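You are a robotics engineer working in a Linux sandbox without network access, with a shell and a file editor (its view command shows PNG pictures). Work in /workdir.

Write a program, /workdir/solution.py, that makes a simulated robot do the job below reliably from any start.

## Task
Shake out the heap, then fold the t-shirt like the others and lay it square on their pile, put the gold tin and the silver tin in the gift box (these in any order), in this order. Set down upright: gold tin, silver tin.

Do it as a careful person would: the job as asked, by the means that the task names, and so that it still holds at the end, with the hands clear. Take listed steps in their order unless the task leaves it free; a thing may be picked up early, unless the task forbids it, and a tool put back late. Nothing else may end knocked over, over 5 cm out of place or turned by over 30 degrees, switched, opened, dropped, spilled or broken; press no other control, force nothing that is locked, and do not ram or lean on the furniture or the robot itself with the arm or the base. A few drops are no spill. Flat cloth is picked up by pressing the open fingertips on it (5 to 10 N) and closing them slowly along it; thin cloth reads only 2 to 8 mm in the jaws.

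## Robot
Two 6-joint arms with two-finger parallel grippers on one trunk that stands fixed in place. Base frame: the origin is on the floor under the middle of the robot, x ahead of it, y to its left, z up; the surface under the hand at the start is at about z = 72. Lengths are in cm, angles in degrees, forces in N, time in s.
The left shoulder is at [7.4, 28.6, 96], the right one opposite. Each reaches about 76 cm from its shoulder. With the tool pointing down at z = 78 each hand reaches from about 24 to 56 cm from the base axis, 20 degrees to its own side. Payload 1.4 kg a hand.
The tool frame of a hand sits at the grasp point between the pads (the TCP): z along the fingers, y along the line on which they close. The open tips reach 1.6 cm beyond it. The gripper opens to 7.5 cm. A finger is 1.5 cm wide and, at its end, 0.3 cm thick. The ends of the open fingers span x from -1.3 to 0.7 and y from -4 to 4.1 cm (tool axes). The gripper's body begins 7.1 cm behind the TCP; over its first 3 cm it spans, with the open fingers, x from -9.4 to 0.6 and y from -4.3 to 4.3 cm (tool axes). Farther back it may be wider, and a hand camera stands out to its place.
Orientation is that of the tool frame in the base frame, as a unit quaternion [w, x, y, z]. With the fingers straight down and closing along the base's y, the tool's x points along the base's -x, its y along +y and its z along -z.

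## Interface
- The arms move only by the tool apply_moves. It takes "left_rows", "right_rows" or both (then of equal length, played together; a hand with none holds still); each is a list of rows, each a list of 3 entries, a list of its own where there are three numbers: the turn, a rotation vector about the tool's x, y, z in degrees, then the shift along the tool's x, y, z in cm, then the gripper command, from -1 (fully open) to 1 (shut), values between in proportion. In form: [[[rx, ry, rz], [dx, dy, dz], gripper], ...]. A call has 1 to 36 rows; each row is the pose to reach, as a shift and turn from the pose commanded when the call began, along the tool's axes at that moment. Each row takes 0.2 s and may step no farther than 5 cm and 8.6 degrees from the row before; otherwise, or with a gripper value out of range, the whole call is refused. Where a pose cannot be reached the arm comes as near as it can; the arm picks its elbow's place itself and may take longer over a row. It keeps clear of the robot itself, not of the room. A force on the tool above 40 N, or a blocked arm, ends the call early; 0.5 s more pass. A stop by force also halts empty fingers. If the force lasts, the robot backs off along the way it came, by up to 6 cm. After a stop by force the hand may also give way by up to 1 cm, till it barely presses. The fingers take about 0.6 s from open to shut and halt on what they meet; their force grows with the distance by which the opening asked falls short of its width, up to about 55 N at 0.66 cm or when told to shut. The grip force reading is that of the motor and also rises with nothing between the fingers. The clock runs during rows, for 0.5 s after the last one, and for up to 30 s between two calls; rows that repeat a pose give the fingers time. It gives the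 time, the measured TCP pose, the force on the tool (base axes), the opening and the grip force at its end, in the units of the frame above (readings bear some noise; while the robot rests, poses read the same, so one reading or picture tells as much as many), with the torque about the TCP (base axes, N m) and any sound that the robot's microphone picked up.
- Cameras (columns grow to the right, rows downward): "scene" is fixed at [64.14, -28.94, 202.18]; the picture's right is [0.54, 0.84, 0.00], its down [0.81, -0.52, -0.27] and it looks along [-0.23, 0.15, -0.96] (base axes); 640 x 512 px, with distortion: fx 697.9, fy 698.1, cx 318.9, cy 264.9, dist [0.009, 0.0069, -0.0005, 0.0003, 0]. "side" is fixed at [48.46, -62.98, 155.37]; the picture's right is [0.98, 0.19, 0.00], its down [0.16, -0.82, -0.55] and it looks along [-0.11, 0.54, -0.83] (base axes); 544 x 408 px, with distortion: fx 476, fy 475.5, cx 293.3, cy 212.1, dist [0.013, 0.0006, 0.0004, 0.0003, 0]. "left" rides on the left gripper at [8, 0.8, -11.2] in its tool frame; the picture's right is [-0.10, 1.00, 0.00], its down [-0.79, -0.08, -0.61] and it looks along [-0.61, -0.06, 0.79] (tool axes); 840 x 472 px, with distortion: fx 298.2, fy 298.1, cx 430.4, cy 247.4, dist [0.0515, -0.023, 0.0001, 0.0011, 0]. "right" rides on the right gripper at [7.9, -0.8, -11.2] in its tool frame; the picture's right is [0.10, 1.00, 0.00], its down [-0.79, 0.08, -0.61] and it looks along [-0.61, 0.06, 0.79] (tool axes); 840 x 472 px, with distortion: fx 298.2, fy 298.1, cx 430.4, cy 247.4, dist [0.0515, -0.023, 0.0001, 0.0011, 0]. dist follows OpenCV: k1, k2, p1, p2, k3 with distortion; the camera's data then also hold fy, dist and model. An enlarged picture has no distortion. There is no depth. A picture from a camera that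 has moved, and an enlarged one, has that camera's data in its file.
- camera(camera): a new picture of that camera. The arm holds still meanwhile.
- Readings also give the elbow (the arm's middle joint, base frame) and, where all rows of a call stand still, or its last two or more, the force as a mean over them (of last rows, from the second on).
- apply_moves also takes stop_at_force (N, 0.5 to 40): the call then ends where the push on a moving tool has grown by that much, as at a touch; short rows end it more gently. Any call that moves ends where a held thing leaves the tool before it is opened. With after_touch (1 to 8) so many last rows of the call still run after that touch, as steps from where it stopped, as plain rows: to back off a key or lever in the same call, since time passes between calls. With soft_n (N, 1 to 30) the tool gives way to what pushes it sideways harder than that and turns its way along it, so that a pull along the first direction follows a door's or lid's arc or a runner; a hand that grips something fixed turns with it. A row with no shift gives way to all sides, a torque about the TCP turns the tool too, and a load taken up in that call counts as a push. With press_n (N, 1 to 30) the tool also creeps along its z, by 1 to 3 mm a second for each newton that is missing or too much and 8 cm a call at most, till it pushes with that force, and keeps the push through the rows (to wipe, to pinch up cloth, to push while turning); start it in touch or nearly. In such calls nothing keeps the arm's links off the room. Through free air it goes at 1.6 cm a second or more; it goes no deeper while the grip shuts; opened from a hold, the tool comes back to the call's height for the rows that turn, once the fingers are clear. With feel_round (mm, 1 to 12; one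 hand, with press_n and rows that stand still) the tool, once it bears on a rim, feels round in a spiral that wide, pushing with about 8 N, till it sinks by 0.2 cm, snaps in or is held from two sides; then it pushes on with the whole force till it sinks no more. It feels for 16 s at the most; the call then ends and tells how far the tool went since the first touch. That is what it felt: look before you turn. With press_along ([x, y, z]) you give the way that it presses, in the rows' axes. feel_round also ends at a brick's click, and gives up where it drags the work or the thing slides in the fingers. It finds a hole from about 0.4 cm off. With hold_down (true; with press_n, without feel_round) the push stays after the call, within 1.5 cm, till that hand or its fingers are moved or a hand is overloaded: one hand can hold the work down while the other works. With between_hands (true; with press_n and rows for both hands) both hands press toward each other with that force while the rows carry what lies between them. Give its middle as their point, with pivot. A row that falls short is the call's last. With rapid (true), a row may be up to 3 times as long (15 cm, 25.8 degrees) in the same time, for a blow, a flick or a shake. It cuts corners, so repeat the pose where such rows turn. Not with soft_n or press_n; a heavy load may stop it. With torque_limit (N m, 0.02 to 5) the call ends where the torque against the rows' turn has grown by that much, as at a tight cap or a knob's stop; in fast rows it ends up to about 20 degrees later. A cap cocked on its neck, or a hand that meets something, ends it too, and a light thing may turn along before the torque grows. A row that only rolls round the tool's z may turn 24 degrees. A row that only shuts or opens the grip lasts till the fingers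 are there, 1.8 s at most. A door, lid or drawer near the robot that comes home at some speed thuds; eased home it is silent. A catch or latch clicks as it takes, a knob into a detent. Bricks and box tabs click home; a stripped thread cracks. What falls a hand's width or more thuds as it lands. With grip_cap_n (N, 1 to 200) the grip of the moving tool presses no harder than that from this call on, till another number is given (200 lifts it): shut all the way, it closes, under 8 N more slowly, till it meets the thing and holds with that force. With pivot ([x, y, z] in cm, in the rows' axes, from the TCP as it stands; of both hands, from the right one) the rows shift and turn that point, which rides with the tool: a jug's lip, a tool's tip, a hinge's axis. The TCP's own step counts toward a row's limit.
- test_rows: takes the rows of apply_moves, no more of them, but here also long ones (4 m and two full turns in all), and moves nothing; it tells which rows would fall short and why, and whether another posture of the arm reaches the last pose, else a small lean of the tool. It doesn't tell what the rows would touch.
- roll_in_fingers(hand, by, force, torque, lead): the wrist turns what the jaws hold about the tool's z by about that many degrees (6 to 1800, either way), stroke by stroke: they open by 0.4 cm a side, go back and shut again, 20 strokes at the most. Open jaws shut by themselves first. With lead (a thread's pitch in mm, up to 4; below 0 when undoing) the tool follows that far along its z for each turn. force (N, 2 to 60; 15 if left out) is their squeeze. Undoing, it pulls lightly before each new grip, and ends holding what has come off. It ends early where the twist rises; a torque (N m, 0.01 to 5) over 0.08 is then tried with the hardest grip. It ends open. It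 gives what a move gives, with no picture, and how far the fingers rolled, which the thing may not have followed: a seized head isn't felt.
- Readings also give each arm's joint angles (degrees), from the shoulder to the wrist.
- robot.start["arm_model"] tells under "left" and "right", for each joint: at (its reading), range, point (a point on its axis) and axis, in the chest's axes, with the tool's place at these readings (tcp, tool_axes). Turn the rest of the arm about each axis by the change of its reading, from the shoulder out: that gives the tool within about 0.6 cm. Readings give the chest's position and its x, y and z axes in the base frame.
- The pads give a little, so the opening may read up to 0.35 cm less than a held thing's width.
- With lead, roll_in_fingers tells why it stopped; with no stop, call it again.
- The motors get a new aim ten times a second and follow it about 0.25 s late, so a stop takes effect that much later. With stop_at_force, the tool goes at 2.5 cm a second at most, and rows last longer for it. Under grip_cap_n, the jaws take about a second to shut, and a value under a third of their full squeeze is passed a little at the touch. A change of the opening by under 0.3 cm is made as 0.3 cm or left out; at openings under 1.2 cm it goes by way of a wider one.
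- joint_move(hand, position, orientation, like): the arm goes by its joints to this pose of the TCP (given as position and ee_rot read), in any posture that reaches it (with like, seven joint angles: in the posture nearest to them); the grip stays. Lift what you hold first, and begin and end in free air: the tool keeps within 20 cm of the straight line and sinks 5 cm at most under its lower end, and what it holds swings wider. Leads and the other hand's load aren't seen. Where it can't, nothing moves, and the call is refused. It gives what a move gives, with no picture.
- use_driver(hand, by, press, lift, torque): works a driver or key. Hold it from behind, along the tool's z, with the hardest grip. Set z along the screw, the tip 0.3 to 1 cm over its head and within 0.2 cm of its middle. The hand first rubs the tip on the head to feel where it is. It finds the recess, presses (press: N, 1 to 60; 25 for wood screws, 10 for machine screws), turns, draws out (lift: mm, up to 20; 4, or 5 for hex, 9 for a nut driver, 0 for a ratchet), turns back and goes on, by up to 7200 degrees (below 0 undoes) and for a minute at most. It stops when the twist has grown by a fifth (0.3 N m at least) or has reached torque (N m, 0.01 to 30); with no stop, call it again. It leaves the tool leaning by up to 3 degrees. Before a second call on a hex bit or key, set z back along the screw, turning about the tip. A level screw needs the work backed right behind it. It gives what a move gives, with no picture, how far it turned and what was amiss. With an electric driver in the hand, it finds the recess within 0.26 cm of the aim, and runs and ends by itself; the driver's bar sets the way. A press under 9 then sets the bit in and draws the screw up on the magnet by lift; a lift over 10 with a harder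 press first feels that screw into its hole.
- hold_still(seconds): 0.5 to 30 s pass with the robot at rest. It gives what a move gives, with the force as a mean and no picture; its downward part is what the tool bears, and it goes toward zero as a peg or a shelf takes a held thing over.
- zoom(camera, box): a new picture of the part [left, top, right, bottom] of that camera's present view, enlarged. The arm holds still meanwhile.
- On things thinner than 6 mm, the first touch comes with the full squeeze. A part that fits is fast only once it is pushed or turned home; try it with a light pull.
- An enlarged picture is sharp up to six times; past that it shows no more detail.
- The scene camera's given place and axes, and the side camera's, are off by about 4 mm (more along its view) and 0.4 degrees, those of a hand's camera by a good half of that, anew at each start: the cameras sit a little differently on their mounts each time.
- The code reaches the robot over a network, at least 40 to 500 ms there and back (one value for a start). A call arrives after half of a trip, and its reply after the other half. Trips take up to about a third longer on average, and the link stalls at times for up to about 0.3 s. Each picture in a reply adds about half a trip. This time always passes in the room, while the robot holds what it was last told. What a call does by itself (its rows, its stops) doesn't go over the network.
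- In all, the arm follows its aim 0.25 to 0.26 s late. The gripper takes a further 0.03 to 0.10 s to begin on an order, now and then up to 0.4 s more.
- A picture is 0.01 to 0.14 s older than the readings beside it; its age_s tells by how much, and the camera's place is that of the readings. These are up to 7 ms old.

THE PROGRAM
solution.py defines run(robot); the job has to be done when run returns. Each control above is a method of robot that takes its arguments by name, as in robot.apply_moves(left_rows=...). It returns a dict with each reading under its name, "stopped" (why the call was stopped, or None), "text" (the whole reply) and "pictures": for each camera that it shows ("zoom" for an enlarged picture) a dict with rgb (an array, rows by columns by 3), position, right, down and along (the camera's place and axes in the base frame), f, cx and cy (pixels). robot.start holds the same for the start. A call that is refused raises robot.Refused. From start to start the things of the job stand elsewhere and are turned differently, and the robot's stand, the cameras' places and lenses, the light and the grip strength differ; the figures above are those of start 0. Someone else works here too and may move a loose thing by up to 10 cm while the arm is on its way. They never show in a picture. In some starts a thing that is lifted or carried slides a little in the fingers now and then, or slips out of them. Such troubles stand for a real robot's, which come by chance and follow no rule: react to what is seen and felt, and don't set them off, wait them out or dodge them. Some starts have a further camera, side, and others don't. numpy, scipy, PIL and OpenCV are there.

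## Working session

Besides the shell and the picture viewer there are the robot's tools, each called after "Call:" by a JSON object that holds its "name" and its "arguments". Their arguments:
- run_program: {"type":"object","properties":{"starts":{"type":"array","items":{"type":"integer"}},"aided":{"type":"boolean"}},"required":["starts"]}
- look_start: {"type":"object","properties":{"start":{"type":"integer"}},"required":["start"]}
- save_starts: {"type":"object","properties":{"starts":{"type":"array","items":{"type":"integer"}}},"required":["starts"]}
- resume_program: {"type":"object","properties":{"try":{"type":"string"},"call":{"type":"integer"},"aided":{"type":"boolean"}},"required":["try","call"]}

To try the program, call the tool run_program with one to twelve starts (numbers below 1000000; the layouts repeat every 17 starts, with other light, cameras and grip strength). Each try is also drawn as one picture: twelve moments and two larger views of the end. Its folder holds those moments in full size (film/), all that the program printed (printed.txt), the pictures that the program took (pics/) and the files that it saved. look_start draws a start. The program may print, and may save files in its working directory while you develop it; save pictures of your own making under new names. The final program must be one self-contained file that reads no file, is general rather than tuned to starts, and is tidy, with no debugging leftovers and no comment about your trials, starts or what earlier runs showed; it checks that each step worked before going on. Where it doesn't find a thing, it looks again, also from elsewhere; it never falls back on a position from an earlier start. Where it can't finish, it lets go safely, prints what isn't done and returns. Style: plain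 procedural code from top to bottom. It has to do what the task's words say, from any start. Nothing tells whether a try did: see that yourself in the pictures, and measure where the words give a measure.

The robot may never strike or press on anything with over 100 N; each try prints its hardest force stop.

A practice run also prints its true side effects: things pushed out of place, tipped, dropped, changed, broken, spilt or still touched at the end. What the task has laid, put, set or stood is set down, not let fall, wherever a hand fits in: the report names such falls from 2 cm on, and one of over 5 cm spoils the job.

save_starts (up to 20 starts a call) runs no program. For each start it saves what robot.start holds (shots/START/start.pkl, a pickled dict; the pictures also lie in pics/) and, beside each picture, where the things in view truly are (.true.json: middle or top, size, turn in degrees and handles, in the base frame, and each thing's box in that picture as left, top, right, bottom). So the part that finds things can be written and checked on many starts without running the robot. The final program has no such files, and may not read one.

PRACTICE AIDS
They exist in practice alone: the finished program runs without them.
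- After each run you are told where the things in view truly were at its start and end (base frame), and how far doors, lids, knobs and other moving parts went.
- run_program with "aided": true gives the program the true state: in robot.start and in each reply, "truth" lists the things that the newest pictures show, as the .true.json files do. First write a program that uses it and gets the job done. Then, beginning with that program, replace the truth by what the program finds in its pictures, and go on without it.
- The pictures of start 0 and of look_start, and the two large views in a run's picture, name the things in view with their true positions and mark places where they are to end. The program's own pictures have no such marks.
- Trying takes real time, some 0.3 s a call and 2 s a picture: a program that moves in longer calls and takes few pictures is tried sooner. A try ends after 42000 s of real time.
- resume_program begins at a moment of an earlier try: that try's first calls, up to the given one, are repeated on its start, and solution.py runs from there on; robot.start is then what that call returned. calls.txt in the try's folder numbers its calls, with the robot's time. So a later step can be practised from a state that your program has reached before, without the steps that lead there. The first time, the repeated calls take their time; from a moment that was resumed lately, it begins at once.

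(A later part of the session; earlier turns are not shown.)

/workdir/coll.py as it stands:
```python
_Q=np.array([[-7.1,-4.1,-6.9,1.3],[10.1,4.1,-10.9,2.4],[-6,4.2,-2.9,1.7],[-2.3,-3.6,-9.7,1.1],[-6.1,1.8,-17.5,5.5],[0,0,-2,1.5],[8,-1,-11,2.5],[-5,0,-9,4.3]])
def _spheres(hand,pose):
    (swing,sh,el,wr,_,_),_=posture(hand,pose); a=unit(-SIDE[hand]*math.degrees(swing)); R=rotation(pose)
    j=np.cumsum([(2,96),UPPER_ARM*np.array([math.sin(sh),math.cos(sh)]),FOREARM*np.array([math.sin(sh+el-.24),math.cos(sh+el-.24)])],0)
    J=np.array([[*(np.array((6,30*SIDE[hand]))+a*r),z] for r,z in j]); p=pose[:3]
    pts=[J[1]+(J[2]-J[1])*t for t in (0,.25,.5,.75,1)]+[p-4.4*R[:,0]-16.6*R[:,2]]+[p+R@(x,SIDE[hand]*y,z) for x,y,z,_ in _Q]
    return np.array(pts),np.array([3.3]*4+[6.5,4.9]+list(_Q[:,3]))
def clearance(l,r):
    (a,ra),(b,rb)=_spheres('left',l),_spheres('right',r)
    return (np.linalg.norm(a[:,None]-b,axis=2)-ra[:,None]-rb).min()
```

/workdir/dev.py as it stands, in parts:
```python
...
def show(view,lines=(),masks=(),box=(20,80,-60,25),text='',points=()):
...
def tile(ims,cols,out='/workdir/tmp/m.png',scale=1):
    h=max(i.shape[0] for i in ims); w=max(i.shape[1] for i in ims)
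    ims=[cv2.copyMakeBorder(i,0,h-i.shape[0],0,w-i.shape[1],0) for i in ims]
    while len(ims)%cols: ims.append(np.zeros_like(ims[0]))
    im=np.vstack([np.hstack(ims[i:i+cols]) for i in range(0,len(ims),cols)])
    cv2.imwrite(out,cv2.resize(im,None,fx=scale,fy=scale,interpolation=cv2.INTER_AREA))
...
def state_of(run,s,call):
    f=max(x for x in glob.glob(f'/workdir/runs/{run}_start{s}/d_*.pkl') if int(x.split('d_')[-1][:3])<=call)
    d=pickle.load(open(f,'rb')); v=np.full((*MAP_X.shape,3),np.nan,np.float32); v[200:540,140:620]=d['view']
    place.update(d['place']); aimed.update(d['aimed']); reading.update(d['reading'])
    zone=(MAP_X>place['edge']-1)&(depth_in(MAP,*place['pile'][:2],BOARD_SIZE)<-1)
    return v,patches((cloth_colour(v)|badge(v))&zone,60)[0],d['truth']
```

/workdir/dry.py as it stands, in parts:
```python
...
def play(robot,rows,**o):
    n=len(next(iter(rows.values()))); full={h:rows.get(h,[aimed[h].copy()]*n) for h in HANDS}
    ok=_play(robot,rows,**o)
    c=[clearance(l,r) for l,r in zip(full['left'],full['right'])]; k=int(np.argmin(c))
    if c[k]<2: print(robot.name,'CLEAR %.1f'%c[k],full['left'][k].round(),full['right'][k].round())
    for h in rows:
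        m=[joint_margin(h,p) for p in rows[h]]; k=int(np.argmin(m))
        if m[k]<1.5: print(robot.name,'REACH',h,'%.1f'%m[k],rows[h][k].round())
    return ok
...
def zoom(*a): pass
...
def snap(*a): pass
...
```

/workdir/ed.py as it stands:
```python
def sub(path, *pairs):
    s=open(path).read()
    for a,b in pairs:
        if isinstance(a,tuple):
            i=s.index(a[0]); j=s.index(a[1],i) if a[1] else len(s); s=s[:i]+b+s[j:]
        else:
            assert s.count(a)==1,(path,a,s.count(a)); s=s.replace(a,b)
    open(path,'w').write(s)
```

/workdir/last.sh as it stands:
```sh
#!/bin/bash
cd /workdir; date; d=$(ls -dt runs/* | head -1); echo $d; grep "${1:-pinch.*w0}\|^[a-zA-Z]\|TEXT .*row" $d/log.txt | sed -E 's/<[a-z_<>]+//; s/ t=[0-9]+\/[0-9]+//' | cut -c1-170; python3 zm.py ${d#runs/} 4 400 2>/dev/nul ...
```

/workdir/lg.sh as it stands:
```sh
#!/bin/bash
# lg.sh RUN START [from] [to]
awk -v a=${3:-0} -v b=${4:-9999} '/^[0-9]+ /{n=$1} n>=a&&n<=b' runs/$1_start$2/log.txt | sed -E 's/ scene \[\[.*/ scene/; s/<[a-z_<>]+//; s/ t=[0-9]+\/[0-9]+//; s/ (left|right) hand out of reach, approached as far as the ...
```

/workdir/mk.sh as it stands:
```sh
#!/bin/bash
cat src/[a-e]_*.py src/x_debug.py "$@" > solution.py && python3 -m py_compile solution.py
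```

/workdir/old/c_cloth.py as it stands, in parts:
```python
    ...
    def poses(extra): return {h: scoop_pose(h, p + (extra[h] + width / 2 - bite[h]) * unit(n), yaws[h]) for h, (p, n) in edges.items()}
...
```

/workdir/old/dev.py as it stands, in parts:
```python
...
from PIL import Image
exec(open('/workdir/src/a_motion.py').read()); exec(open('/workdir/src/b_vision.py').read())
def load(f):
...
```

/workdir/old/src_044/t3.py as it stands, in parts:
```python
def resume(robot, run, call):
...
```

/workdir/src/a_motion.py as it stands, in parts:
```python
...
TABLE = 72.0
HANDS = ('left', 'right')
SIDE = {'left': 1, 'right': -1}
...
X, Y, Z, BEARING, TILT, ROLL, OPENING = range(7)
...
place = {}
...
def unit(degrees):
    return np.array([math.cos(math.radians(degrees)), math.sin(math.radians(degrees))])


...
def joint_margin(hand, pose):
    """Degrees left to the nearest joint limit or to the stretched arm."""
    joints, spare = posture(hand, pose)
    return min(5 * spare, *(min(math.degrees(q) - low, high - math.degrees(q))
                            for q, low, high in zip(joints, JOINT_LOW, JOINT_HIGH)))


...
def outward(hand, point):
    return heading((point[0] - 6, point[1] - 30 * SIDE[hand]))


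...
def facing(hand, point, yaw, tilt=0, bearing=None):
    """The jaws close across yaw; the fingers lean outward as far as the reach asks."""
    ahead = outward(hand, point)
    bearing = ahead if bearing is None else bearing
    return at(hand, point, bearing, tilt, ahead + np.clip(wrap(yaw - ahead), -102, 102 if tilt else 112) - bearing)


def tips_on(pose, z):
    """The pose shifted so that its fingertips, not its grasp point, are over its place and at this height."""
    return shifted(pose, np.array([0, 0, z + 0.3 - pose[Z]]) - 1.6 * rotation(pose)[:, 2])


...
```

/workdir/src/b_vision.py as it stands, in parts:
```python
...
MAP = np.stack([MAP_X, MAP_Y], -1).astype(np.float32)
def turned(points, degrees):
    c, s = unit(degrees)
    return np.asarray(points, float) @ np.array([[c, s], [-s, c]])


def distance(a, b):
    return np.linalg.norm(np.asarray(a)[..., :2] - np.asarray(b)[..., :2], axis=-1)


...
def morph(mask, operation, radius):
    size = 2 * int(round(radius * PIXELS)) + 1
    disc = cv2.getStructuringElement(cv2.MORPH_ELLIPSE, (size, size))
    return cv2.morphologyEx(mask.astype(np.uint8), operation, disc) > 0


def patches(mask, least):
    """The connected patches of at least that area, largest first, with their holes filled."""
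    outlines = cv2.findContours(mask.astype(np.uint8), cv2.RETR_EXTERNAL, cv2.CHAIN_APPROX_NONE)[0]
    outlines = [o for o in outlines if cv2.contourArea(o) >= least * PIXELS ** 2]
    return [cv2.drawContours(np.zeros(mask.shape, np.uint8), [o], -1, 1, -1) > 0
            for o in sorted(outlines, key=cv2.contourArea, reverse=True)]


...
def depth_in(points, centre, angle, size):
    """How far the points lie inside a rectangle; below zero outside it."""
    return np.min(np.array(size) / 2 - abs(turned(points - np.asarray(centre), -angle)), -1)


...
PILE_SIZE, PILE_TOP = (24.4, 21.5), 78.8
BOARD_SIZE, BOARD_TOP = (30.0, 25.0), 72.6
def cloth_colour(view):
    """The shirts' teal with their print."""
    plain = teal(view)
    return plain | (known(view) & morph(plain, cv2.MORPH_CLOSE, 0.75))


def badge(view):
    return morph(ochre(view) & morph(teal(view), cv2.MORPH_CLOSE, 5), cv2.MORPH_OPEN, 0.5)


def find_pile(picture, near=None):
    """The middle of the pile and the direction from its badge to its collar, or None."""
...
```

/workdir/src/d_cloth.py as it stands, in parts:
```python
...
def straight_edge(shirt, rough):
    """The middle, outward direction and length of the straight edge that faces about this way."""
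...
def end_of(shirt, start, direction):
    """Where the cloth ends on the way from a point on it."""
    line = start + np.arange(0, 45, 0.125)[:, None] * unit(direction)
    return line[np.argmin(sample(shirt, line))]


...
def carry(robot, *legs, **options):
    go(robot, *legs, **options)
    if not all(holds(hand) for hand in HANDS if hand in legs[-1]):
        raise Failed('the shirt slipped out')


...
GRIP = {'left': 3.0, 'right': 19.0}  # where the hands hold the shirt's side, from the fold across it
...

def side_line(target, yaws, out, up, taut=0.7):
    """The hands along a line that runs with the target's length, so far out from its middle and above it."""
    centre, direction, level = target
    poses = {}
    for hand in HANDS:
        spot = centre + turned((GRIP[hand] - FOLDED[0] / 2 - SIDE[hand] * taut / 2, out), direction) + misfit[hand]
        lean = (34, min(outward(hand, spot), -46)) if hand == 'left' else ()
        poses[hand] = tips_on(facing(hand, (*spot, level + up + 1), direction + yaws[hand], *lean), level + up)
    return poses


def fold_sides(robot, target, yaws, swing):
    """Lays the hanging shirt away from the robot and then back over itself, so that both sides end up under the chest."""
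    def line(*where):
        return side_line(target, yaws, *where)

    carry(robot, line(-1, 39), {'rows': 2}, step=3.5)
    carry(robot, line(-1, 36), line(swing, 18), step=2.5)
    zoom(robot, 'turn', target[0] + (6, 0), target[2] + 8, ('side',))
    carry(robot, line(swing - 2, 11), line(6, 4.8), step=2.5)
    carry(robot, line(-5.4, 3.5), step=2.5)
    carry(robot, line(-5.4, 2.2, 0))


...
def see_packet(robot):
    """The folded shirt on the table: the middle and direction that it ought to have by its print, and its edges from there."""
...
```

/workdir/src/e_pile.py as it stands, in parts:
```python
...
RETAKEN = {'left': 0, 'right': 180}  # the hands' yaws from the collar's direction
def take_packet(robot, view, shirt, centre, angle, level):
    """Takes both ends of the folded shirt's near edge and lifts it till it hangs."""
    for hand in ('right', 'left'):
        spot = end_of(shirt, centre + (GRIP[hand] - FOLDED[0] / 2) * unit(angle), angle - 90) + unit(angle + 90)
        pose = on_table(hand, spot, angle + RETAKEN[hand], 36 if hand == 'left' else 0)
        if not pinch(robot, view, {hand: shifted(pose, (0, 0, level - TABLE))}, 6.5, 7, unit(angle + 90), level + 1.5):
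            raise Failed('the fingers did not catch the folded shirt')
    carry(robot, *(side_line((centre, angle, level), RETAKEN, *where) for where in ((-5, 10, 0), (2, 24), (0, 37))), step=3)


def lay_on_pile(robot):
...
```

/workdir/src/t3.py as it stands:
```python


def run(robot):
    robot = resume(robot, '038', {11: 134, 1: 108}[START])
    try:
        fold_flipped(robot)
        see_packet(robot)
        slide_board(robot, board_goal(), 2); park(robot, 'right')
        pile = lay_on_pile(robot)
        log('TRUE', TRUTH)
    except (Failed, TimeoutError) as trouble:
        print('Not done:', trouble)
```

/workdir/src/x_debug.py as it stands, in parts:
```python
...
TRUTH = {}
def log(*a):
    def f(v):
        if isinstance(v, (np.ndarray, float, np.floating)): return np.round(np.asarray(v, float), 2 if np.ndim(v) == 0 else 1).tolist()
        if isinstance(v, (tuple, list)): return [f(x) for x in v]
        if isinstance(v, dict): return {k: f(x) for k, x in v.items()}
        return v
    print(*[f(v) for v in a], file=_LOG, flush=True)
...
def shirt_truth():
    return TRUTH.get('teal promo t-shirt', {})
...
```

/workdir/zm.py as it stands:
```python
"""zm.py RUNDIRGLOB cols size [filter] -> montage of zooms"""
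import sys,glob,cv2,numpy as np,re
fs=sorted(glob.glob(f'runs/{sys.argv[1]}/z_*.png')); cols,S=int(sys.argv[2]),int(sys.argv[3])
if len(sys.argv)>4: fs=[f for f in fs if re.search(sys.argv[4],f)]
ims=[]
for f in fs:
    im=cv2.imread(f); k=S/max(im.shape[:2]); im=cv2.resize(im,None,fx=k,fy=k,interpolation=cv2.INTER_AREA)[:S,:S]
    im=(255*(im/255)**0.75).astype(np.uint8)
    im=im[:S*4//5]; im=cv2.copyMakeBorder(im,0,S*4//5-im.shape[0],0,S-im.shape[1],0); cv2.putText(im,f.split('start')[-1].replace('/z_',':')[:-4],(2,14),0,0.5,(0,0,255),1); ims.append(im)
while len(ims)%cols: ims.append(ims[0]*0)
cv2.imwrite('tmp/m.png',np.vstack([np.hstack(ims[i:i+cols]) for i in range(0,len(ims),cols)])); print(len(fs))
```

Call:
{"name": "resume_program", "arguments": {"try": "038_start1", "call": 108, "aided": true}}

```text
start 1: the program ran to its end; ended at 380 s after 91 calls; force stops 0; side effects: promo board was pushed out of place; promo tee is still touched; picture: runs/045_start1/film.png
truly, at the start (base frame, cm): teal promo t-shirt middle [45.2, -38.9, 75.5], its own corners (two of the hem, then the upper outer ends) [[39.1, -41.4, 72.1], [44.2, -36.6, 72.1], [56.0, -39.9, 72.1], [47.5, -42.8, 72.1]], the middle of its top edge [46.7, -41.1, 79.6], 17% lying open; gold tin middle [34.0, 5.5, 75.3], turned -102.0 degrees; gift box top [46.5, -1.0, 72.8], turned -102.0 degrees; silver tin middle [32.5, -1.8, 75.3], turned -102.0 degrees; gift tray middle [40.6, 0.3, 72.5], turned -102.0 degrees; gift box middle [46.5, -1.0, 74.9], turned -102.0 degrees; barcode reader clear key middle [31.6, 28.8, 76.3], slid to -0.0 (shut 0.0, open 0.2); barcode reader middle [34.0, 29.0, 74.2], turned -30.0 degrees; barcode reader power key middle [33.0,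 31.2, 76.3], slid to -0.0 (shut 0.0, open 0.2)
truly, at the end (base frame, cm): teal promo t-shirt middle [42.9, 2.7, 76.0], its own corners (two of the hem, then the upper outer ends) [[45.1, -11.7, 72.6], [43.4, -2.0, 72.8], [41.7, -1.1, 72.5], [37.6, -2.2, 72.1]], the middle of its top edge [38.8, -9.6, 75.9], 19% lying open; gold tin middle [65.0, 35.8, 75.3], turned -94.0 degrees; gift box top [78.2, 31.1, 72.8], turned -94.0 degrees; silver tin middle [64.4, 28.4, 75.3], turned -94.0 degrees; barcode reader middle [34.0, 29.0, 74.2], turned -30.0 degrees; barcode reader clear key middle [31.6, 28.8, 76.3], slid to -0.0 (shut 0.0, open 0.2); barcode reader power key middle [33.0, 31.2, 76.3], slid to -0.0 (shut 0.0, open 0.2); folded teal t-shirt middle [42.2, -31.7, 77.8], turned -166.0 degrees; folded teal t-shirt middle [43.4, -32.2, 75.7], turned -165.0 degrees; folded teal t-shirt middle [42.7, -31.9, 73.6], turned -168.0 degrees; t-shirt board middle [42.2, -31.6, 72.3], turned -167.0 degrees; strawberry wafer pack middle [52.0, 43.5, 73.1], turned -86.0 degrees; gift tray middle [72.2, 31.6, 72.5], turned -94.0 degrees; gift box middle [78.2, 31.1, 74.9], turned -94.0 degrees
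truly, parts that move: barcode reader clear key slides from 0 (shut) to 2 (open) mm: -0 at the start, -0 to -0 on the way, -0 at the end; barcode reader power key slides from 0 (shut) to 2 (open) mm: -0 at the start, -0 to -0 on the way, -0 at the end
Not done: a move was cut short
```

```bash
cd /workdir && ./last.sh 'XXX' | grep -v "^board\|^runs"; W=220 ./lg.sh 045 1 82
```

```text
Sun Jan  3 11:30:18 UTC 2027
HALF [60.2, -0.7] 17.15 35.25 [22.5, 25.0, 22.62]
word [2.5, 13.8] -155.31 -155.04
side line [57.9, 7.4] [51.8, -5.1]
misfit left [55.0, 6.5] [1.2, -2.0] 29.99
misfit right [39.7, 1.8] [0.2, -2.2] 15.07
word [2.8, 13.6] -108.12 -104.25
PACKET [44.2, 2.7] -107.12 print -108.12 length 26.32 near -9.39 far 10.19 fill 0.86
pile [[42.8, -30.0], -79.5, 0.46] [[41.0, -31.2], -78.66]
word [2.8, 13.6] -108.14 -104.29
PACKET [44.2, 2.7] -107.64 print -108.14 length 26.2 near -9.43 far 10.25 fill 0.86
misfit right [34.5, -1.3] [-1.0, -0.8] 17.96
misfit left [39.0, 14.0] [-0.5, -2.8] 74.97
    TEXT  left hand out of reach, approached as far as the arm can: row 4 (row 4: the arm would meet the other arm; short by 0.9 cm and 4.0 degrees) | right hand out of r
6
82 pinch r 34.5,-1.3,78.9,72,0,0 e0.1,0.4,0.8 1° F1,1,-0 w7.46
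83 measure_misfit right
misfit right [34.5, -1.3] [-1.0, -0.8] 17.96
84 pinch r 33.5,-2.1,77.1,72,0,0 e-0.0,-0.1,-0.2 1° F1,0,-0 w6.47
85 pinch r 36.6,-3.1,76.4,72,0,0 e-0.4,-0.6,-1.3 1° F-1,-0,0 w0.73
86 pinch l 39.3,14.9,78.6,-108,36,0 e0.7,0.9,-0.1 2° F0,0,-0 w7.49
87 measure_misfit left
misfit left [39.0, 14.0] [-0.5, -2.8] 74.97
88 pinch l 38.8,12.2,76.8,-108,36,0 e0.1,0.0,-0.0 1° F0,-0,-1 w6.50
89 pinch l 41.9,11.2,76.1,-108,36,0 e-0.8,-0.2,-0.5 1° F-1,0,-1 w0.82
90 carry l 46.0,9.7,110.6,-46,34,-62 e-4.6,1.5,-29.6 13° F0,1,2 w0.79 | r 40.4,-5.3,110.7,36,32,37 e-4.4,1.4,-30.1 35° F0,-1,-3 w0.73
    TEXT  (row 4: the arm would meet the other arm; short by 0.9 cm and 4.0 degrees) | right hand out of reach, approached as far as the arm can: row 4 (row 4: the arm would meet the other arm; short by 0.9 cm and 0.0 de
91 carry l 41.4,15.2,81.0,-67,33,-39 e-0.2,-2.3,0.5 4° F-2,-4,0 w0.79 | r 35.9,-8.0,80.5,58,-3,15 e1.7,3.6,1.1 8° F2,6,0 w0.73
```

View /workdir/tmp/m.png

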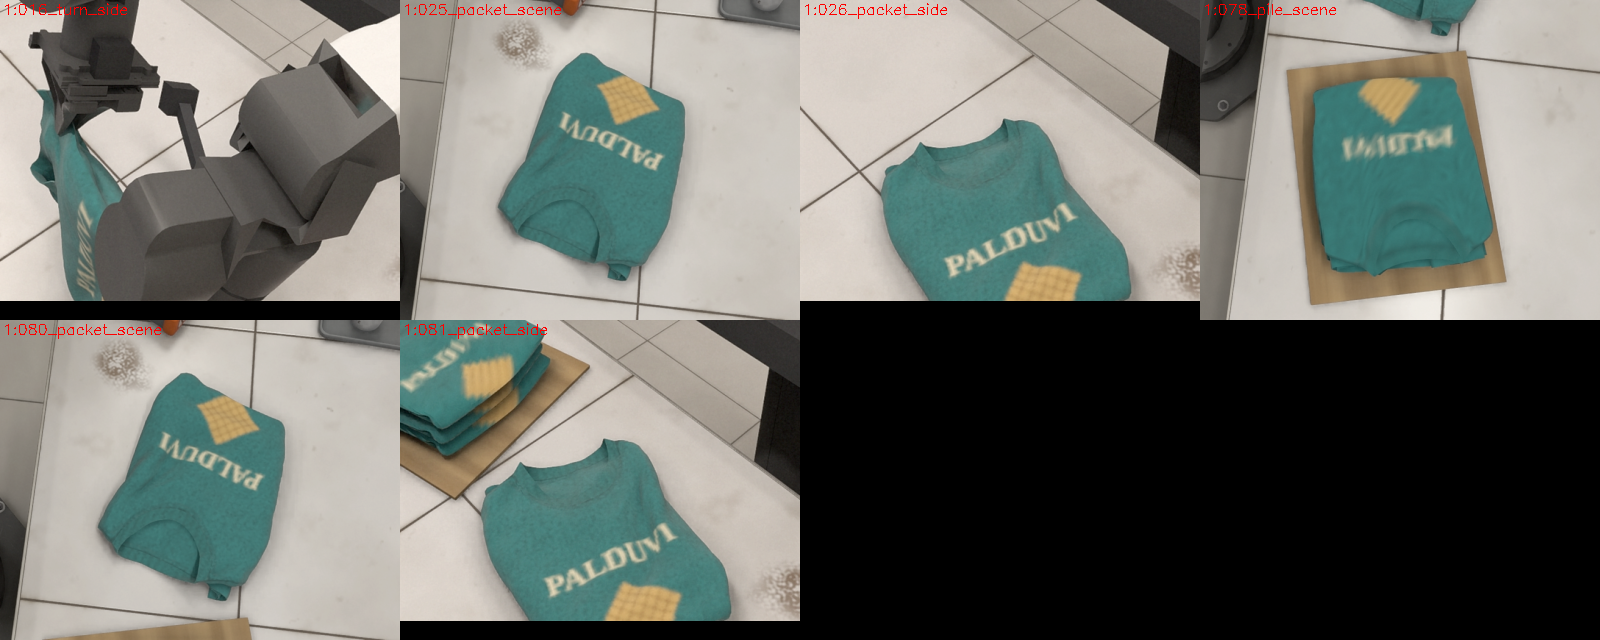

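```bash
cd /workdir && cat > tmp/k1.py <<'E'
exec(open('/workdir/dev.py').read())
print('stop pose',clearance(np.array([41.4,11.2,81.9,-67,33,-35,0]),np.array([36,-3.9,81.5,58,-3,15,0])))
def line(target,out,up,L,R):
    c,d,level=target; P={}
    for h in HANDS:
        spot=c+turned((GRIP[h]-12.2+SIDE[h]*1.2,out),d); o=outward(h,spot)
        if h=='left': p=facing(h,(*spot,level+up+1),d+L[2],L[1],min(o,L[0]))
        else: p=facing(h,(*spot,level+up+1),d+180,R[1],o+R[0])
        P[h]=tips_on(p,level+up)
    return P
def ev(ts,path,L,R):
    r=[(clearance(P['left'],P['right']),joint_margin('left',P['left']),joint_margin('right',P['right']),-P['left'][TILT],-P['right'][TILT]) for t in ts for P in [line(t,*w,L,R) for w in path]]
    return np.min(r,0).round(1)
T=[(np.array([47.7,-5]),-105,72),(np.array([44,2]),-105,72)]
path=[(-1,39),(16,18),(6,5),(-5,3),(-10,3)]
for L in [(-46,34,0),(-55,38,0),(-60,40,0),(-46,34,180),(-55,38,180),(-60,40,180)]:
    print(L,*[ev(T,path,L,R) for R in ((0,0),(40,14),(50,20))])
print('pile')
T=[(np.array([44.7,-38]),-60,78.8),(np.array([41,-37]),-77,78.8),(np.array([41,-29]),-77,78.8)]
for R in ((0,0),(40,14),(50,20)): print(*[ev([t],path,(-55,38,0),R) for t in T])
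E
python3 tmp/k1.py
```

```text
stop pose 1.604267666939604
(-46, 34, 0) [ -0.4  15.   13.6 -52.  -36. ] [  1.4  15.   13.4 -52.  -46. ] [  2.6  15.   12.9 -52.  -54. ]
(-55, 38, 0) [  0.1  15.4  13.6 -54.  -36. ] [  2.8  15.4  13.4 -54.  -46. ] [  3.7  15.4  12.9 -54.  -54. ]
(-60, 40, 0) [  0.4  16.1  13.6 -56.  -36. ] [  3.1  16.1  13.4 -56.  -46. ] [  4.1  16.1  12.9 -56.  -54. ]
(-46, 34, 180) [  1.   16.   13.6 -50.  -36. ] [  2.1  16.   13.4 -50.  -46. ] [  2.9  16.   12.9 -50.  -54. ]
(-55, 38, 180) [  2.4  13.9  13.6 -52.  -36. ] [  3.8  13.9  13.4 -52.  -46. ] [  4.6  13.9  12.9 -52.  -54. ]
(-60, 40, 180) [  3.1  12.4  13.6 -56.  -36. ] [  4.7  12.4  13.4 -56.  -46. ] [  5.5  12.4  12.9 -56.  -54. ]
pile
[   4.1   20.8    8.2 -104.   -36. ] [  3.2  21.1   8.  -94.  -38. ] [  1.8  19.6  12.3 -76.  -38. ]
[   5.1   20.8   12.3 -104.   -50. ] [  4.   21.1  12.  -94.  -50. ] [  3.2  19.6  11.  -76.  -50. ]
[   5.9   20.8   10.8 -104.   -58. ] [  5.1  21.1  11.3 -94.  -60. ] [  3.9  19.6   9.2 -76.  -60. ]
```

```bash
cd /workdir && cat > tmp/e1.py <<'E'
from ed import sub
sub('src/d_cloth.py',
(("        lean = (34,","    return poses\n\n\ndef fold_sides"),'''        ahead = outward(hand, spot)
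        lean = (38, min(ahead, -55)) if hand == 'left' else (17, ahead + np.interp(up, (12, 32), (50, 15)))
        poses[hand] = tips_on(facing(hand, (*spot, level + up + 1), direction + yaws[hand], *lean), level + up)
'''),
("out, up, taut=0.7):","out, up, taut=1.4):"),
("line(-1, 39), {'rows': 2}","line(-1, 37.5), {'rows': 2}"),("line(-1, 36), line(swing","line(-1, 35.5), line(swing"),
("line(-5.4, 2.2, 0))","line(-5.4, 2.2, 0.5))"),
("36 if hand == 'left' else 0)\n        if not pinch","36 if hand == 'left' else 12)\n        if not pinch"),
("((-5, 10, 0), (2, 24), (0, 37))","((-5, 10), (2, 24), (0, 37))"))
sub('src/a_motion.py',("-102, 102 if tilt else 112)","-102, 108)"))
open('src/t3.py','w').write('''

def run(robot):
    robot = resume(robot, '045', 79)
    try:
        pile = lay_on_pile(robot)
        log('TRUE', {k: v for k, v in TRUTH.items() if 'shirt' in k})
    except (Failed, TimeoutError) as trouble:
        print('Not done:', trouble)
''')
sub('dry.py',("if c[k]<2","if c[k]<3.5"))
E
PYTHONPATH=. python3 tmp/e1.py && python3 dry.py 2>&1 | grep -o "[a-z_]*:[0-9]* \(CLEAR\|REACH\).*" | cut -c1-130; ./mk.sh src/t3.py; tail -22 runs/045_start1/calls.txt | cut -c1-70
```

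```text
178 340.0 s apply_moves
179 340.3 s camera
180 343.8 s apply_moves
181 345.9 s apply_moves
182 347.7 s apply_moves
183 347.9 s camera
184 351.2 s apply_moves
185 351.4 s camera
186 352.1 s zoom
187 352.5 s camera
188 353.0 s zoom
189 353.4 s zoom
190 358.0 s apply_moves
191 358.2 s camera
192 359.5 s apply_moves
193 365.0 s apply_moves
194 369.8 s apply_moves
195 370.0 s camera
196 371.4 s apply_moves
197 376.9 s apply_moves
198 378.4 s apply_moves
199 379.6 s apply_movesTraceback (most recent call last):
  File "/workdir/tmp/e1.py", line 2, in <module>
    sub('src/d_cloth.py',
    ~~~^^^^^^^^^^^^^^^^^^
    (("        lean = (34,","    return poses\n\n\ndef fold_sides"),'''        ahead = outward(hand, spot)
    ^^^^^^^^^^^^^^^^^^^^^^^^^^^^^^^^^^^^^^^^^^^^^^^^^^^^^^^^^^^^^^^^^^^^^^^^^^^^^^^^^^^^^^^^^^^^^^^^^^^^^^
    ...<6 lines>...
    ("36 if hand == 'left' else 0)\n        if not pinch","36 if hand == 'left' else 12)\n        if not pinch"),
    ^^^^^^^^^^^^^^^^^^^^^^^^^^^^^^^^^^^^^^^^^^^^^^^^^^^^^^^^^^^^^^^^^^^^^^^^^^^^^^^^^^^^^^^^^^^^^^^^^^^^^^^^^^^^^
    ("((-5, 10, 0), (2, 24), (0, 37))","((-5, 10), (2, 24), (0, 37))"))
    ^^^^^^^^^^^^^^^^^^^^^^^^^^^^^^^^^^^^^^^^^^^^^^^^^^^^^^^^^^^^^^^^^^^
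  File "/workdir/ed.py", line 7, in sub
    assert s.count(a)==1,(path,a,s.count(a)); s=s.replace(a,b)
           ^^^^^^^^^^^^^
AssertionError: ('src/d_cloth.py', "36 if hand == 'left' else 0)\n        if not pinch", 0)
```

```bash
cd /workdir && python3 - <<'E'
s=open('tmp/e1.py').read()
s=s.replace('''0.5))"),\n("36 if''','''0.5))"))\nsub('src/e_pile.py',("36 if''')
open('tmp/e1.py','w').write(s)
E
PYTHONPATH=. python3 tmp/e1.py && python3 dry.py 2>&1 | grep -o "[a-z_]*:[0-9]* \(CLEAR\|REACH\).*" | cut -c1-130; ./mk.sh src/t3.py; tail -8 solution.py
```

```text
pinch:164 CLEAR 3.1 [ 52.  -3.  75. -65.  32.  55.   0.] [ 37. -10.  74.  20.  22.   0.   7.]
fold_flipped:443 CLEAR 2.1 [ 52.  -0.  91. -61.  35.  82.   0.] [ 40. -10.  92.  33.  20.   4.   0.]
pinch:164 CLEAR 3.1 [ 50.   4.  75. -65.  32.  55.   0.] [35. -3. 74. 20. 22.  0.  7.]
fold_flipped:443 CLEAR 2.3 [ 49.   7.  91. -61.  35.  82.   0.] [38. -3. 92. 38. 20. -0.  0.]
pinch:164 CLEAR 3.1 [ 50.   1.  75. -65.  32.  55.   0.] [35. -6. 74. 20. 22.  0.  7.]
fold_flipped:443 CLEAR 2.2 [ 49.   4.  91. -61.  35.  82.   0.] [38. -6. 92. 37. 20.  1.  0.]

def run(robot):
    robot = resume(robot, '045', 79)
    try:
        pile = lay_on_pile(robot)
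        log('TRUE', {k: v for k, v in TRUTH.items() if 'shirt' in k})
    except (Failed, TimeoutError) as trouble:
        print('Not done:', trouble)
```

Call:
{"name": "resume_program", "arguments": {"try": "045_start1", "call": 184, "aided": true}}

```text
start 1: the program ran to its end; ended at 406 s after 34 calls; force stops 0; side effects: promo board was pushed out of place; picture: runs/046_start1/film.png
truly, at the start (base frame, cm): teal promo t-shirt middle [45.2, -38.9, 75.5], its own corners (two of the hem, then the upper outer ends) [[39.1, -41.4, 72.1], [44.2, -36.6, 72.1], [56.0, -39.9, 72.1], [47.5, -42.8, 72.1]], the middle of its top edge [46.7, -41.1, 79.6], 17% lying open; gold tin middle [34.0, 5.5, 75.3], turned -102.0 degrees; gift box top [46.5, -1.0, 72.8], turned -102.0 degrees; silver tin middle [32.5, -1.8, 75.3], turned -102.0 degrees; gift tray middle [40.6, 0.3, 72.5], turned -102.0 degrees; gift box middle [46.5, -1.0, 74.9], turned -102.0 degrees; barcode reader clear key middle [31.6, 28.8, 76.3], slid to -0.0 (shut 0.0, open 0.2); barcode reader middle [34.0, 29.0, 74.2], turned -30.0 degrees; barcode reader power key middle [33.0, 31.2, 76.3], slid to -0.0 (shut 0.0, open 0.2)
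truly, at the end (base frame, cm): teal promo t-shirt middle [43.0, -29.9, 78.9], its own corners (two of the hem, then the upper outer ends) [[53.5, -40.5, 77.4], [45.6, -34.8, 79.5], [47.9, -30.6, 78.9], [57.0, -33.5, 72.1]], the middle of its top edge [42.9, -43.4, 78.9], 34% lying open; gold tin middle [65.0, 35.8, 75.3], turned -94.0 degrees; gift box top [78.2, 31.1, 72.8], turned -94.0 degrees; silver tin middle [64.4, 28.4, 75.3], turned -94.0 degrees; barcode reader power key middle [33.0, 31.2, 76.3], slid to -0.0 (shut 0.0, open 0.2); barcode reader clear key middle [31.6, 28.8, 76.3], slid to -0.0 (shut 0.0, open 0.2); barcode reader middle [34.0, 29.0, 74.2], turned -30.0 degrees; folded teal t-shirt middle [41.3, -31.2, 77.8], turned -161.0 degrees; folded teal t-shirt middle [42.3, -31.7, 75.7], turned -161.0 degrees; strawberry wafer pack middle [52.0, 43.5, 73.1], turned -86.0 degrees; folded teal t-shirt middle [41.8, -31.4, 73.6], turned -163.0 degrees; t-shirt board middle [42.2, -31.6, 72.3], turned -167.0 degrees
truly, parts that move: barcode reader clear key slides from 0 (shut) to 2 (open) mm: -0 at the start, -0 to -0 on the way, -0 at the end; barcode reader power key slides from 0 (shut) to 2 (open) mm: -0 at the start, -0 to -0 on the way, -0 at the end
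```

```bash
cd /workdir && ./last.sh | grep -v "^board\|^runs\|^TRUE"; grep ^TRUE runs/046*/log.txt | cut -c1-420
```

```text
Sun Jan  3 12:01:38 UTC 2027
pile [[42.8, -30.0], -79.5, 0.46] [[41.0, -31.2], -78.66]
word [2.8, 13.6] -108.14 -104.29
PACKET [44.2, 2.7] -107.14 print -108.14 length 26.31 near -9.39 far 10.19 fill 0.86
misfit right [34.5, -1.4] [-1.0, -0.5] 18.37
12 pinch r 36.5,-3.2,76.4,73,12,0 e-0.6,-0.3,-1.3 1° F0,1,-0 w0.69
misfit left [39.1, 13.9] [-0.5, -2.8] 76.48
16 pinch l 41.9,11.1,76.1,-107,36,0 e-0.6,-0.3,-0.5 1° F-1,0,-0 w0.79
8
TRUE {'teal promo t-shirt': {'name': 'teal promo t-shirt', 'centre': [43.0, -29.9, 78.9], 'corners': [[61.0, -32.9, 73.2], [53.2, -19.5, 73.0], [30.5, -20.7, 82.0], [35.1, -44.1, 80.6]], 'top_z': 83.0, 'own_corners': [[53.5, -40.5, 77.4], [45.6, -34.8, 79.5], [47.9, -30.6, 78.9], [57.0, -33.5, 72.1]], 'lies_open': 0.34, 'neck': [42.9, -43.4, 78.9]}, 'folded teal t-shirt 2': {'name': 'folded teal t-shirt', 'centre': [
```

View /workdir/tmp/m.png

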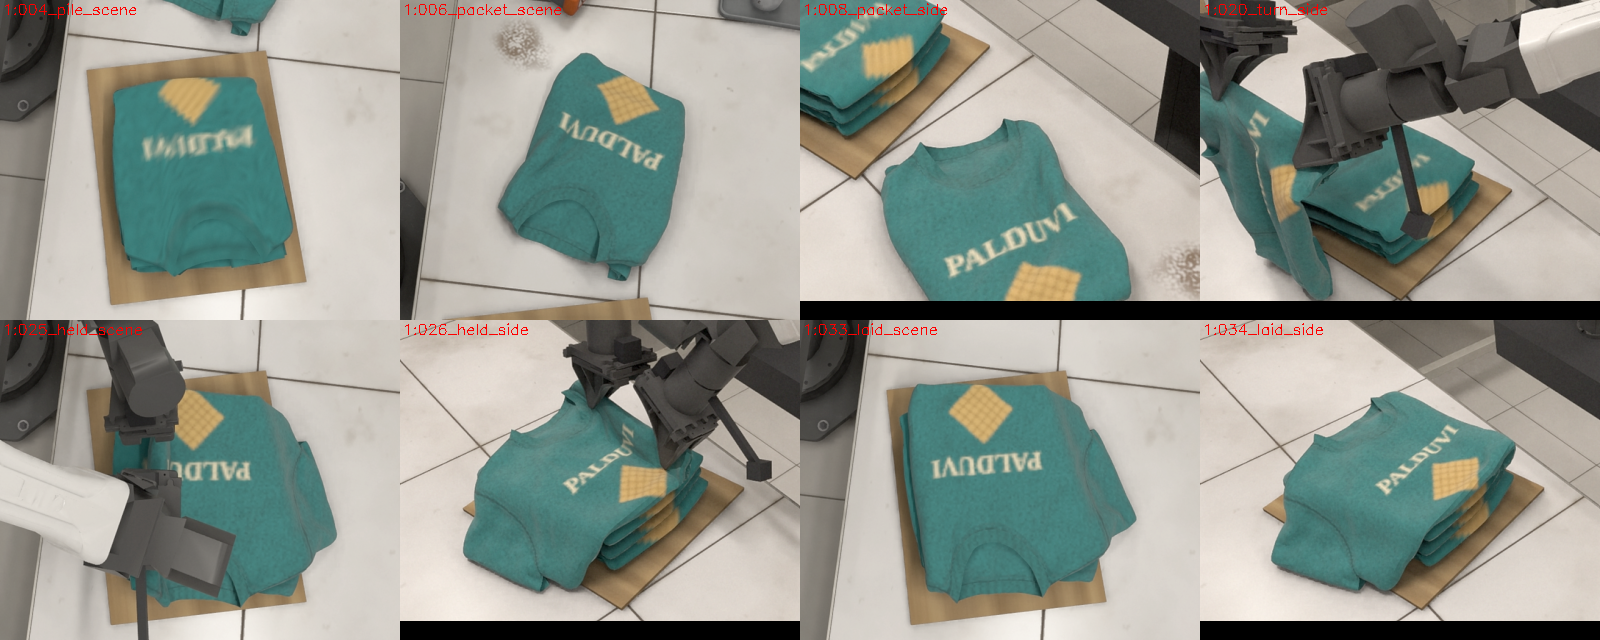

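```bash
cd /workdir && W=220 ./lg.sh 046 1 17 32 | grep -v zoom
```

```text
17 carry l 46.1,10.2,110.6,-55,38,-52 e0.0,-0.3,-0.0 1° F-3,1,-2 w0.79 | r 40.5,-5.6,110.6,51,33,22 e0.6,0.3,-0.2 2° F-0,0,-3 w0.66
18 carry l 38.6,-21.9,116.9,-58,78,-22 e0.4,-0.3,-0.8 2° F-0,-1,-1 w0.76 | r 41.2,-38.1,117.9,2,37,93 e-0.4,0.6,0.7 2° F-0,2,-1 w0.66
19 carry l 55.3,-18.9,97.6,-55,72,-24 e-0.7,-0.2,0.3 2° F-2,-0,-1 w0.76 | r 58.3,-35.3,98.6,34,25,66 e-0.4,0.3,0.5 2° F-3,2,-1 w0.66
21 carry l 45.6,-20.9,84.9,-55,50,-24 e0.7,0.2,0.9 1° F-2,1,-0 w0.76 | r 48.8,-36.9,85.5,41,9,58 e0.6,0.3,-0.5 3° F1,1,0 w0.63
22 carry l 34.7,-23.1,83.9,-62,38,-18 e0.5,-0.6,0.0 2° F1,-2,-0 w0.76 | r 37.5,-39.1,84.2,34,13,58 e0.0,-0.5,0.1 2° F1,2,-1 w0.63
23 carry l 34.8,-23.6,82.6,-62,38,-18 e0.1,-0.1,0.5 2° F2,-3,1 w0.76 | r 37.4,-38.6,82.9,35,13,58 e0.1,-0.5,0.4 2° F0,0,2 w0.63
24 lay_on_pile scene
27 lay_on_pile left
28 lay_on_pile right
29 leave_folded l 30.3,-24.6,83.2,-66,38,-14 e0.9,0.7,-0.9 2° F2,-1,-0 w5.02 | r 32.9,-39.2,83.5,32,13,58 e-0.0,-0.2,-0.3 1° F1,-0,1 w5.05
30 leave_folded l 33.2,-23.9,88.3,-66,38,-14 e-1.4,0.6,-1.5 2° F0,1,-1 w5.02 | r 34.9,-39.4,89.2,32,13,58 e-0.5,-0.1,-0.3 1° F-1,-1,-1 w5.05
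31 park l 26.0,42.0,100.0,31,6,0 e-0.8,-0.6,1.7 2° F-0,0,-2 w5.02 | r 22.0,-54.0,100.0,-56,8,0 e0.4,0.0,0.4 1° F-1,0,-0 w5.05
32 lay_on_pile scene
```

```bash
cd /workdir
cat > src/t3.py <<'E'


def run(robot):
    robot = resume(robot, '045', 79)
    try:
        pile = find_pile(snap(robot, 'scene'), place['pile'][0])
        take_packet(robot, *see_packet(robot), TABLE)
        target = (*pile[:2], PILE_TOP)
        line = lambda *w: side_line(target, RETAKEN, *w)
        for name, touch, swing, low in (('a', 3.5, 12.5, 11), ('b', 0, 10, 9), ('c', 0, 14, 13)):
            carry(robot, line(touch - 10, 37), {'rows': 2}, step=4)
            carry(robot, line(touch - 10, 34), line(touch, 24), line(swing - 0.5, 18.5), line(swing, 16), step=2.5)
            zoom(robot, name + 'turn', pile[0] + (4, 0), PILE_TOP, ('side',), 23)
            carry(robot, line(low, 10), line(5, 4.8), line(-5.4, 3.5), step=2.5)
            zoom(robot, name + 'held', pile[0] + (2, -2), PILE_TOP)
            snap(robot, 'scene'); log('TRUE', shirt_truth()['corners'], [(t['centre'][:2], t['yaw']) for k, t in TRUTH.items() if 'folded' in k])
            carry(robot, line(2, 16), line(0, 30), step=4)
    except (Failed, TimeoutError) as trouble:
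        print('Not done:', trouble)
E
./mk.sh src/t3.py
```

```text
(no output)
```

Call:
{"name": "resume_program", "arguments": {"try": "045_start1", "call": 184, "aided": true}}

```text
start 1: the program ran to its end; ended at 422 s after 40 calls; force stops 0; side effects: promo board was pushed out of place; promo tee is still touched; picture: runs/047_start1/film.png
truly, at the start (base frame, cm): teal promo t-shirt middle [45.2, -38.9, 75.5], its own corners (two of the hem, then the upper outer ends) [[39.1, -41.4, 72.1], [44.2, -36.6, 72.1], [56.0, -39.9, 72.1], [47.5, -42.8, 72.1]], the middle of its top edge [46.7, -41.1, 79.6], 17% lying open; gold tin middle [34.0, 5.5, 75.3], turned -102.0 degrees; gift box top [46.5, -1.0, 72.8], turned -102.0 degrees; silver tin middle [32.5, -1.8, 75.3], turned -102.0 degrees; gift tray middle [40.6, 0.3, 72.5], turned -102.0 degrees; gift box middle [46.5, -1.0, 74.9], turned -102.0 degrees; barcode reader clear key middle [31.6, 28.8, 76.3], slid to -0.0 (shut 0.0, open 0.2); barcode reader middle [34.0, 29.0, 74.2], turned -30.0 degrees; barcode reader power key middle [33.0, 31.2, 76.3], slid to -0.0 (shut 0.0, open 0.2)
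truly, at the end (base frame, cm): teal promo t-shirt middle [42.3, -30.7, 98.9], its own corners (two of the hem, then the upper outer ends) [[44.3, -44.4, 90.8], [41.7, -36.3, 97.6], [41.6, -33.9, 94.0], [38.7, -34.2, 79.2]], the middle of its top edge [45.3, -43.1, 104.0], 9% lying open; gold tin middle [65.0, 35.8, 75.3], turned -94.0 degrees; gift box top [78.2, 31.1, 72.8], turned -94.0 degrees; silver tin middle [64.4, 28.4, 75.3], turned -94.0 degrees; folded teal t-shirt middle [42.2, -31.7, 77.8], turned -166.0 degrees; folded teal t-shirt middle [43.4, -32.2, 75.7], turned -165.0 degrees; folded teal t-shirt middle [42.7, -31.9, 73.6], turned -168.0 degrees; t-shirt board middle [42.2, -31.6, 72.3], turned -167.0 degrees
truly, parts that move: barcode reader clear key slides from 0 (shut) to 2 (open) mm: -0 at the start, -0 to -0 on the way, -0 at the end; barcode reader power key slides from 0 (shut) to 2 (open) mm: -0 at the start, -0 to -0 on the way, -0 at the end
```

```bash
cd /workdir && ./last.sh XXX | grep "TRUE\|UTC\|TEXT"; grep ^TRUE runs/047*/log.txt | cut -c90-; python3 zm.py 047_start1 3 420 'turn|held'
```

```text
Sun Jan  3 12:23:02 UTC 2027
TRUE [[54.3, -42.0, 78.5], [51.6, -18.9, 79.6], [35.3, -19.7, 83.8], [36.9, -43.1, 83.6]] [[[42.2, -31.7], -166.0], [[43.4, -32.2], -165.0], [[42.7, -31.9], -168.0]]
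TRUE [[51.9, -40.3, 79.9], [50.3, -18.3, 80.7], [35.4, -19.7, 84.0], [37.0, -43.4, 83.5]] [[[42.2, -31.7], -166.0], [[43.4, -32.2], -165.0], [[42.7, -31.9], -168.0]]
TRUE [[52.2, -40.9, 79.6], [52.6, -18.4, 77.8], [35.6, -19.9, 83.8], [36.6, -43.1, 83.4]] [[[42.2, -31.7], -166.0], [[43.4, -32.2], -165.0], [[42.7, -31.9], -168.0]]
 [[[42.2, -31.7], -166.0], [[43.4, -32.2], -165.0], [[42.7, -31.9], -168.0]]
 [[[42.2, -31.7], -166.0], [[43.4, -32.2], -165.0], [[42.7, -31.9], -168.0]]
 [[[42.2, -31.7], -166.0], [[43.4, -32.2], -165.0], [[42.7, -31.9], -168.0]]
9
```

View /workdir/tmp/m.png

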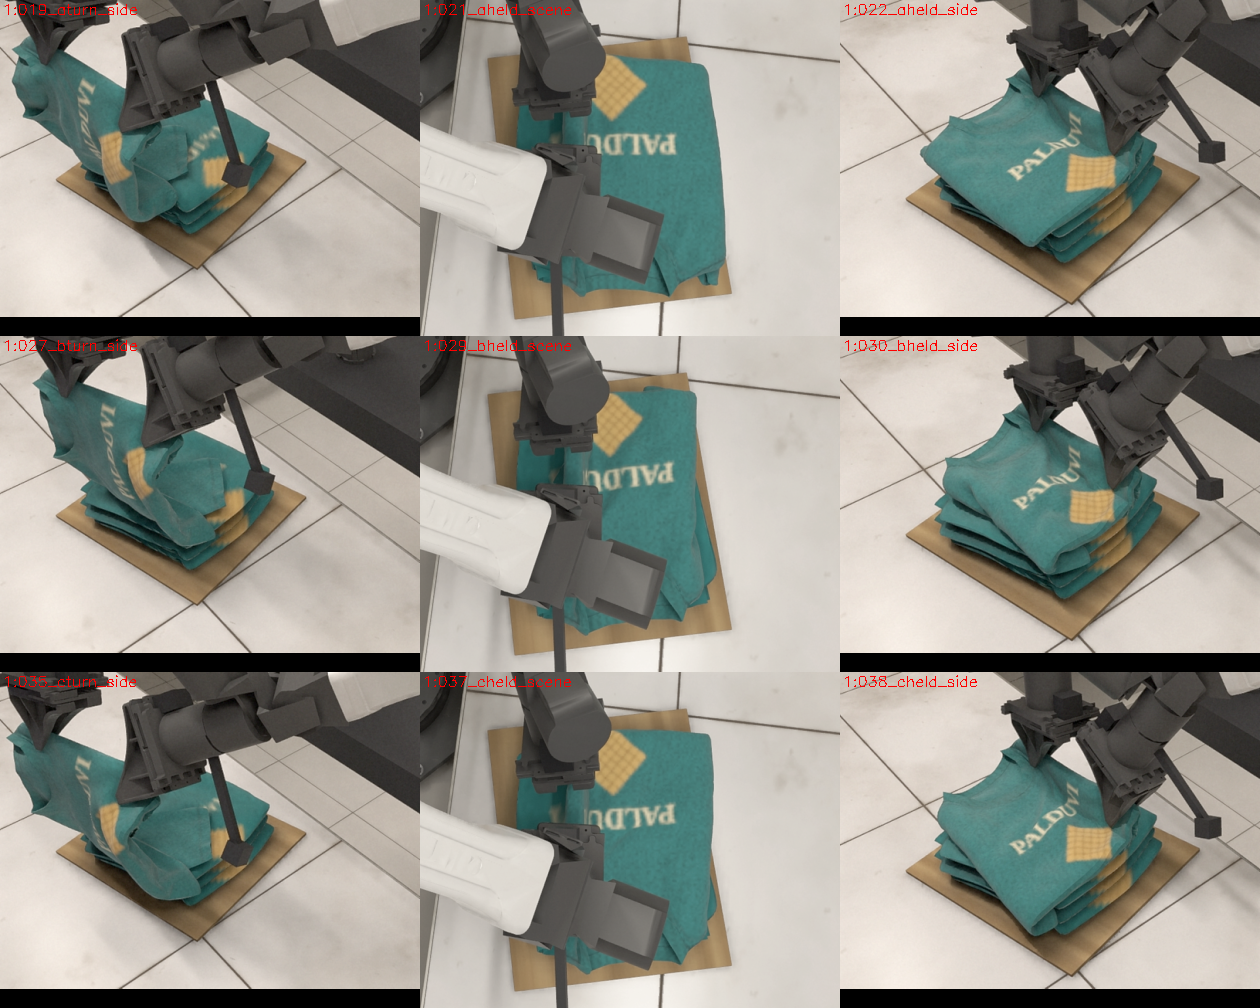

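```bash
cd /workdir
cat > tmp/h1.py <<'E'
exec(open('/workdir/dev.py').read())
import re
ims=[]
for s in (1,3,5,6,9,11,14):
    n=0
    for l in open(f'runs/038_start{s}/log.txt'):
        if re.match(r'\d+ ',l): n=int(l.split()[0])
        if l.startswith('collar'): col=l.strip()
        if l.startswith('HALF'):
            v,m,t=state_of('038',s,n); m=patches(morph(cloth_colour(v)|badge(v),cv2.MORPH_CLOSE,.5)&(depth_in(MAP,*place['pile'][:2],BOARD_SIZE)<-1),60)[0]
            rough=180 if abs(float(l.split()[3]))>100 else 20
            mid,a,L=straight_edge(m,rough)
            loc=lambda p:(turned(np.array(p)[:2]-mid,180-a)).round(1)
            print(s,n,'a%.0f'%a,mid.round(1),'D %.1f'%(distance(end_of(m,mid-2*unit(a),a+180),mid)),'neck',loc(t['neck']),'hem',loc(t['own_corners'][0]),loc(t['own_corners'][1]),col if rough==180 else '')
E
python3 tmp/h1.py
```

```text
1 96 a178 [43.1 -7.7] D 23.6 neck [23.3 -2.8] hem [ 22.7 -14.2] [19.6 16.5] collar [65.0, -8.5] 0.0
1 108 a17 [60.1 -0.6] D 25.0 neck [24.8  3.2] hem [23.2 13.3] [ 17.3 -14.8] 
3 103 a185 [39.9 -9.4] D 23.6 neck [23.5  1.3] hem [ 24.4 -14.5] [21.5 14.3] collar [61.8, -10.0] 4.69
3 116 a21 [59.2 -5.2] D 23.2 neck [22.7 -0.4] hem [22.1 16.2] [ 18.6 -17.9] 
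5 108 a186 [40.  -9.8] D 23.8 neck [21.5  0.5] hem [ 22.1 -18.1] [22.6 14.7] collar [61.5, -10.0] 1.94
5 120 a15 [60.8 -5.5] D 22.8 neck [23.2 -0.4] hem [22.9 19.8] [ 24.9 -14.5] 
5 211 a172 [44.6 -5.5] D 21.9 neck [20.4  1.8] hem [ 21.8 -18.5] [14.3 10.7] collar [64.2, -8.5] 0.81
6 93 a181 [ 41.7 -12.8] D 23.7 neck [21.4 -3.6] hem [ 25.3 -11.9] [20.6 17.4] collar [63.2, -11.8] 9.5
6 105 a14 [60.5 -6.9] D 23.4 neck [21.9  3.9] hem [24.7 12.6] [ 21.2 -19. ] 
6 196 a171 [44.8 -7.6] D 22.5 neck [21.8 -0.6] hem [ 21.4 -16.9] [19.9 11.9] collar [64.8, -10.2] 7.5
6 208 a26 [57.9 -6.9] D 25.1 neck [19.9 -1.4] hem [22.3 20.3] [ 26.1 -11.3] 
9 119 a181 [41.5 -9.6] D 23.9 neck [23.6  1.1] hem [ 22.2 -17.5] [20.8 17. ] collar [62.5, -10.0] 0.62
9 132 a16 [60.3 -5.9] D 25.5 neck [25.7 -0.5] hem [13.1 10.6] [ 13.9 -10.9] 
11 122 a176 [ 42.2 -16.6] D 23.5 neck [22.2  0.6] hem [ 24.6 -10.4] [19.7 19.5] collar [63.8, -17.0] 0.0
11 134 a14 [ 60.9 -12.5] D 23.5 neck [23.3  0.1] hem [23.4 12.2] [ 15.9 -15.4] 
14 95 a178 [ 36.6 -12.9] D 22.4 neck [22.9 -2.5] hem [22.8 -5.7] [19.2 23.2] collar [57.5, -13.0] 9.44
```

```bash
cd /workdir && cat > tmp/h2.py <<'E'
exec(open('/workdir/dev.py').read())
import re
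ims=[]
for s in (1,3,5,6,9,11,14):
    n=0;k=0
    for l in open(f'runs/038_start{s}/log.txt'):
        if re.match(r'\d+ ',l): n=int(l.split()[0])
        if l.startswith('collar'): c=n
        if l.startswith('HALF') and abs(float(l.split()[3]))>100:
            for q in (c,n):
                v,m,t=state_of('038',s,q); y=int(place['middle'])
                ims.append(show(np.clip(v*1.5,0,1.15),box=(28,70,y-30,y+30),text=f'{s}:{q}',points=[t['neck']]+t['own_corners'][:2]))
tile(ims,6,scale=1.1)
E
python3 tmp/h2.py
```

```text
(no output)
```

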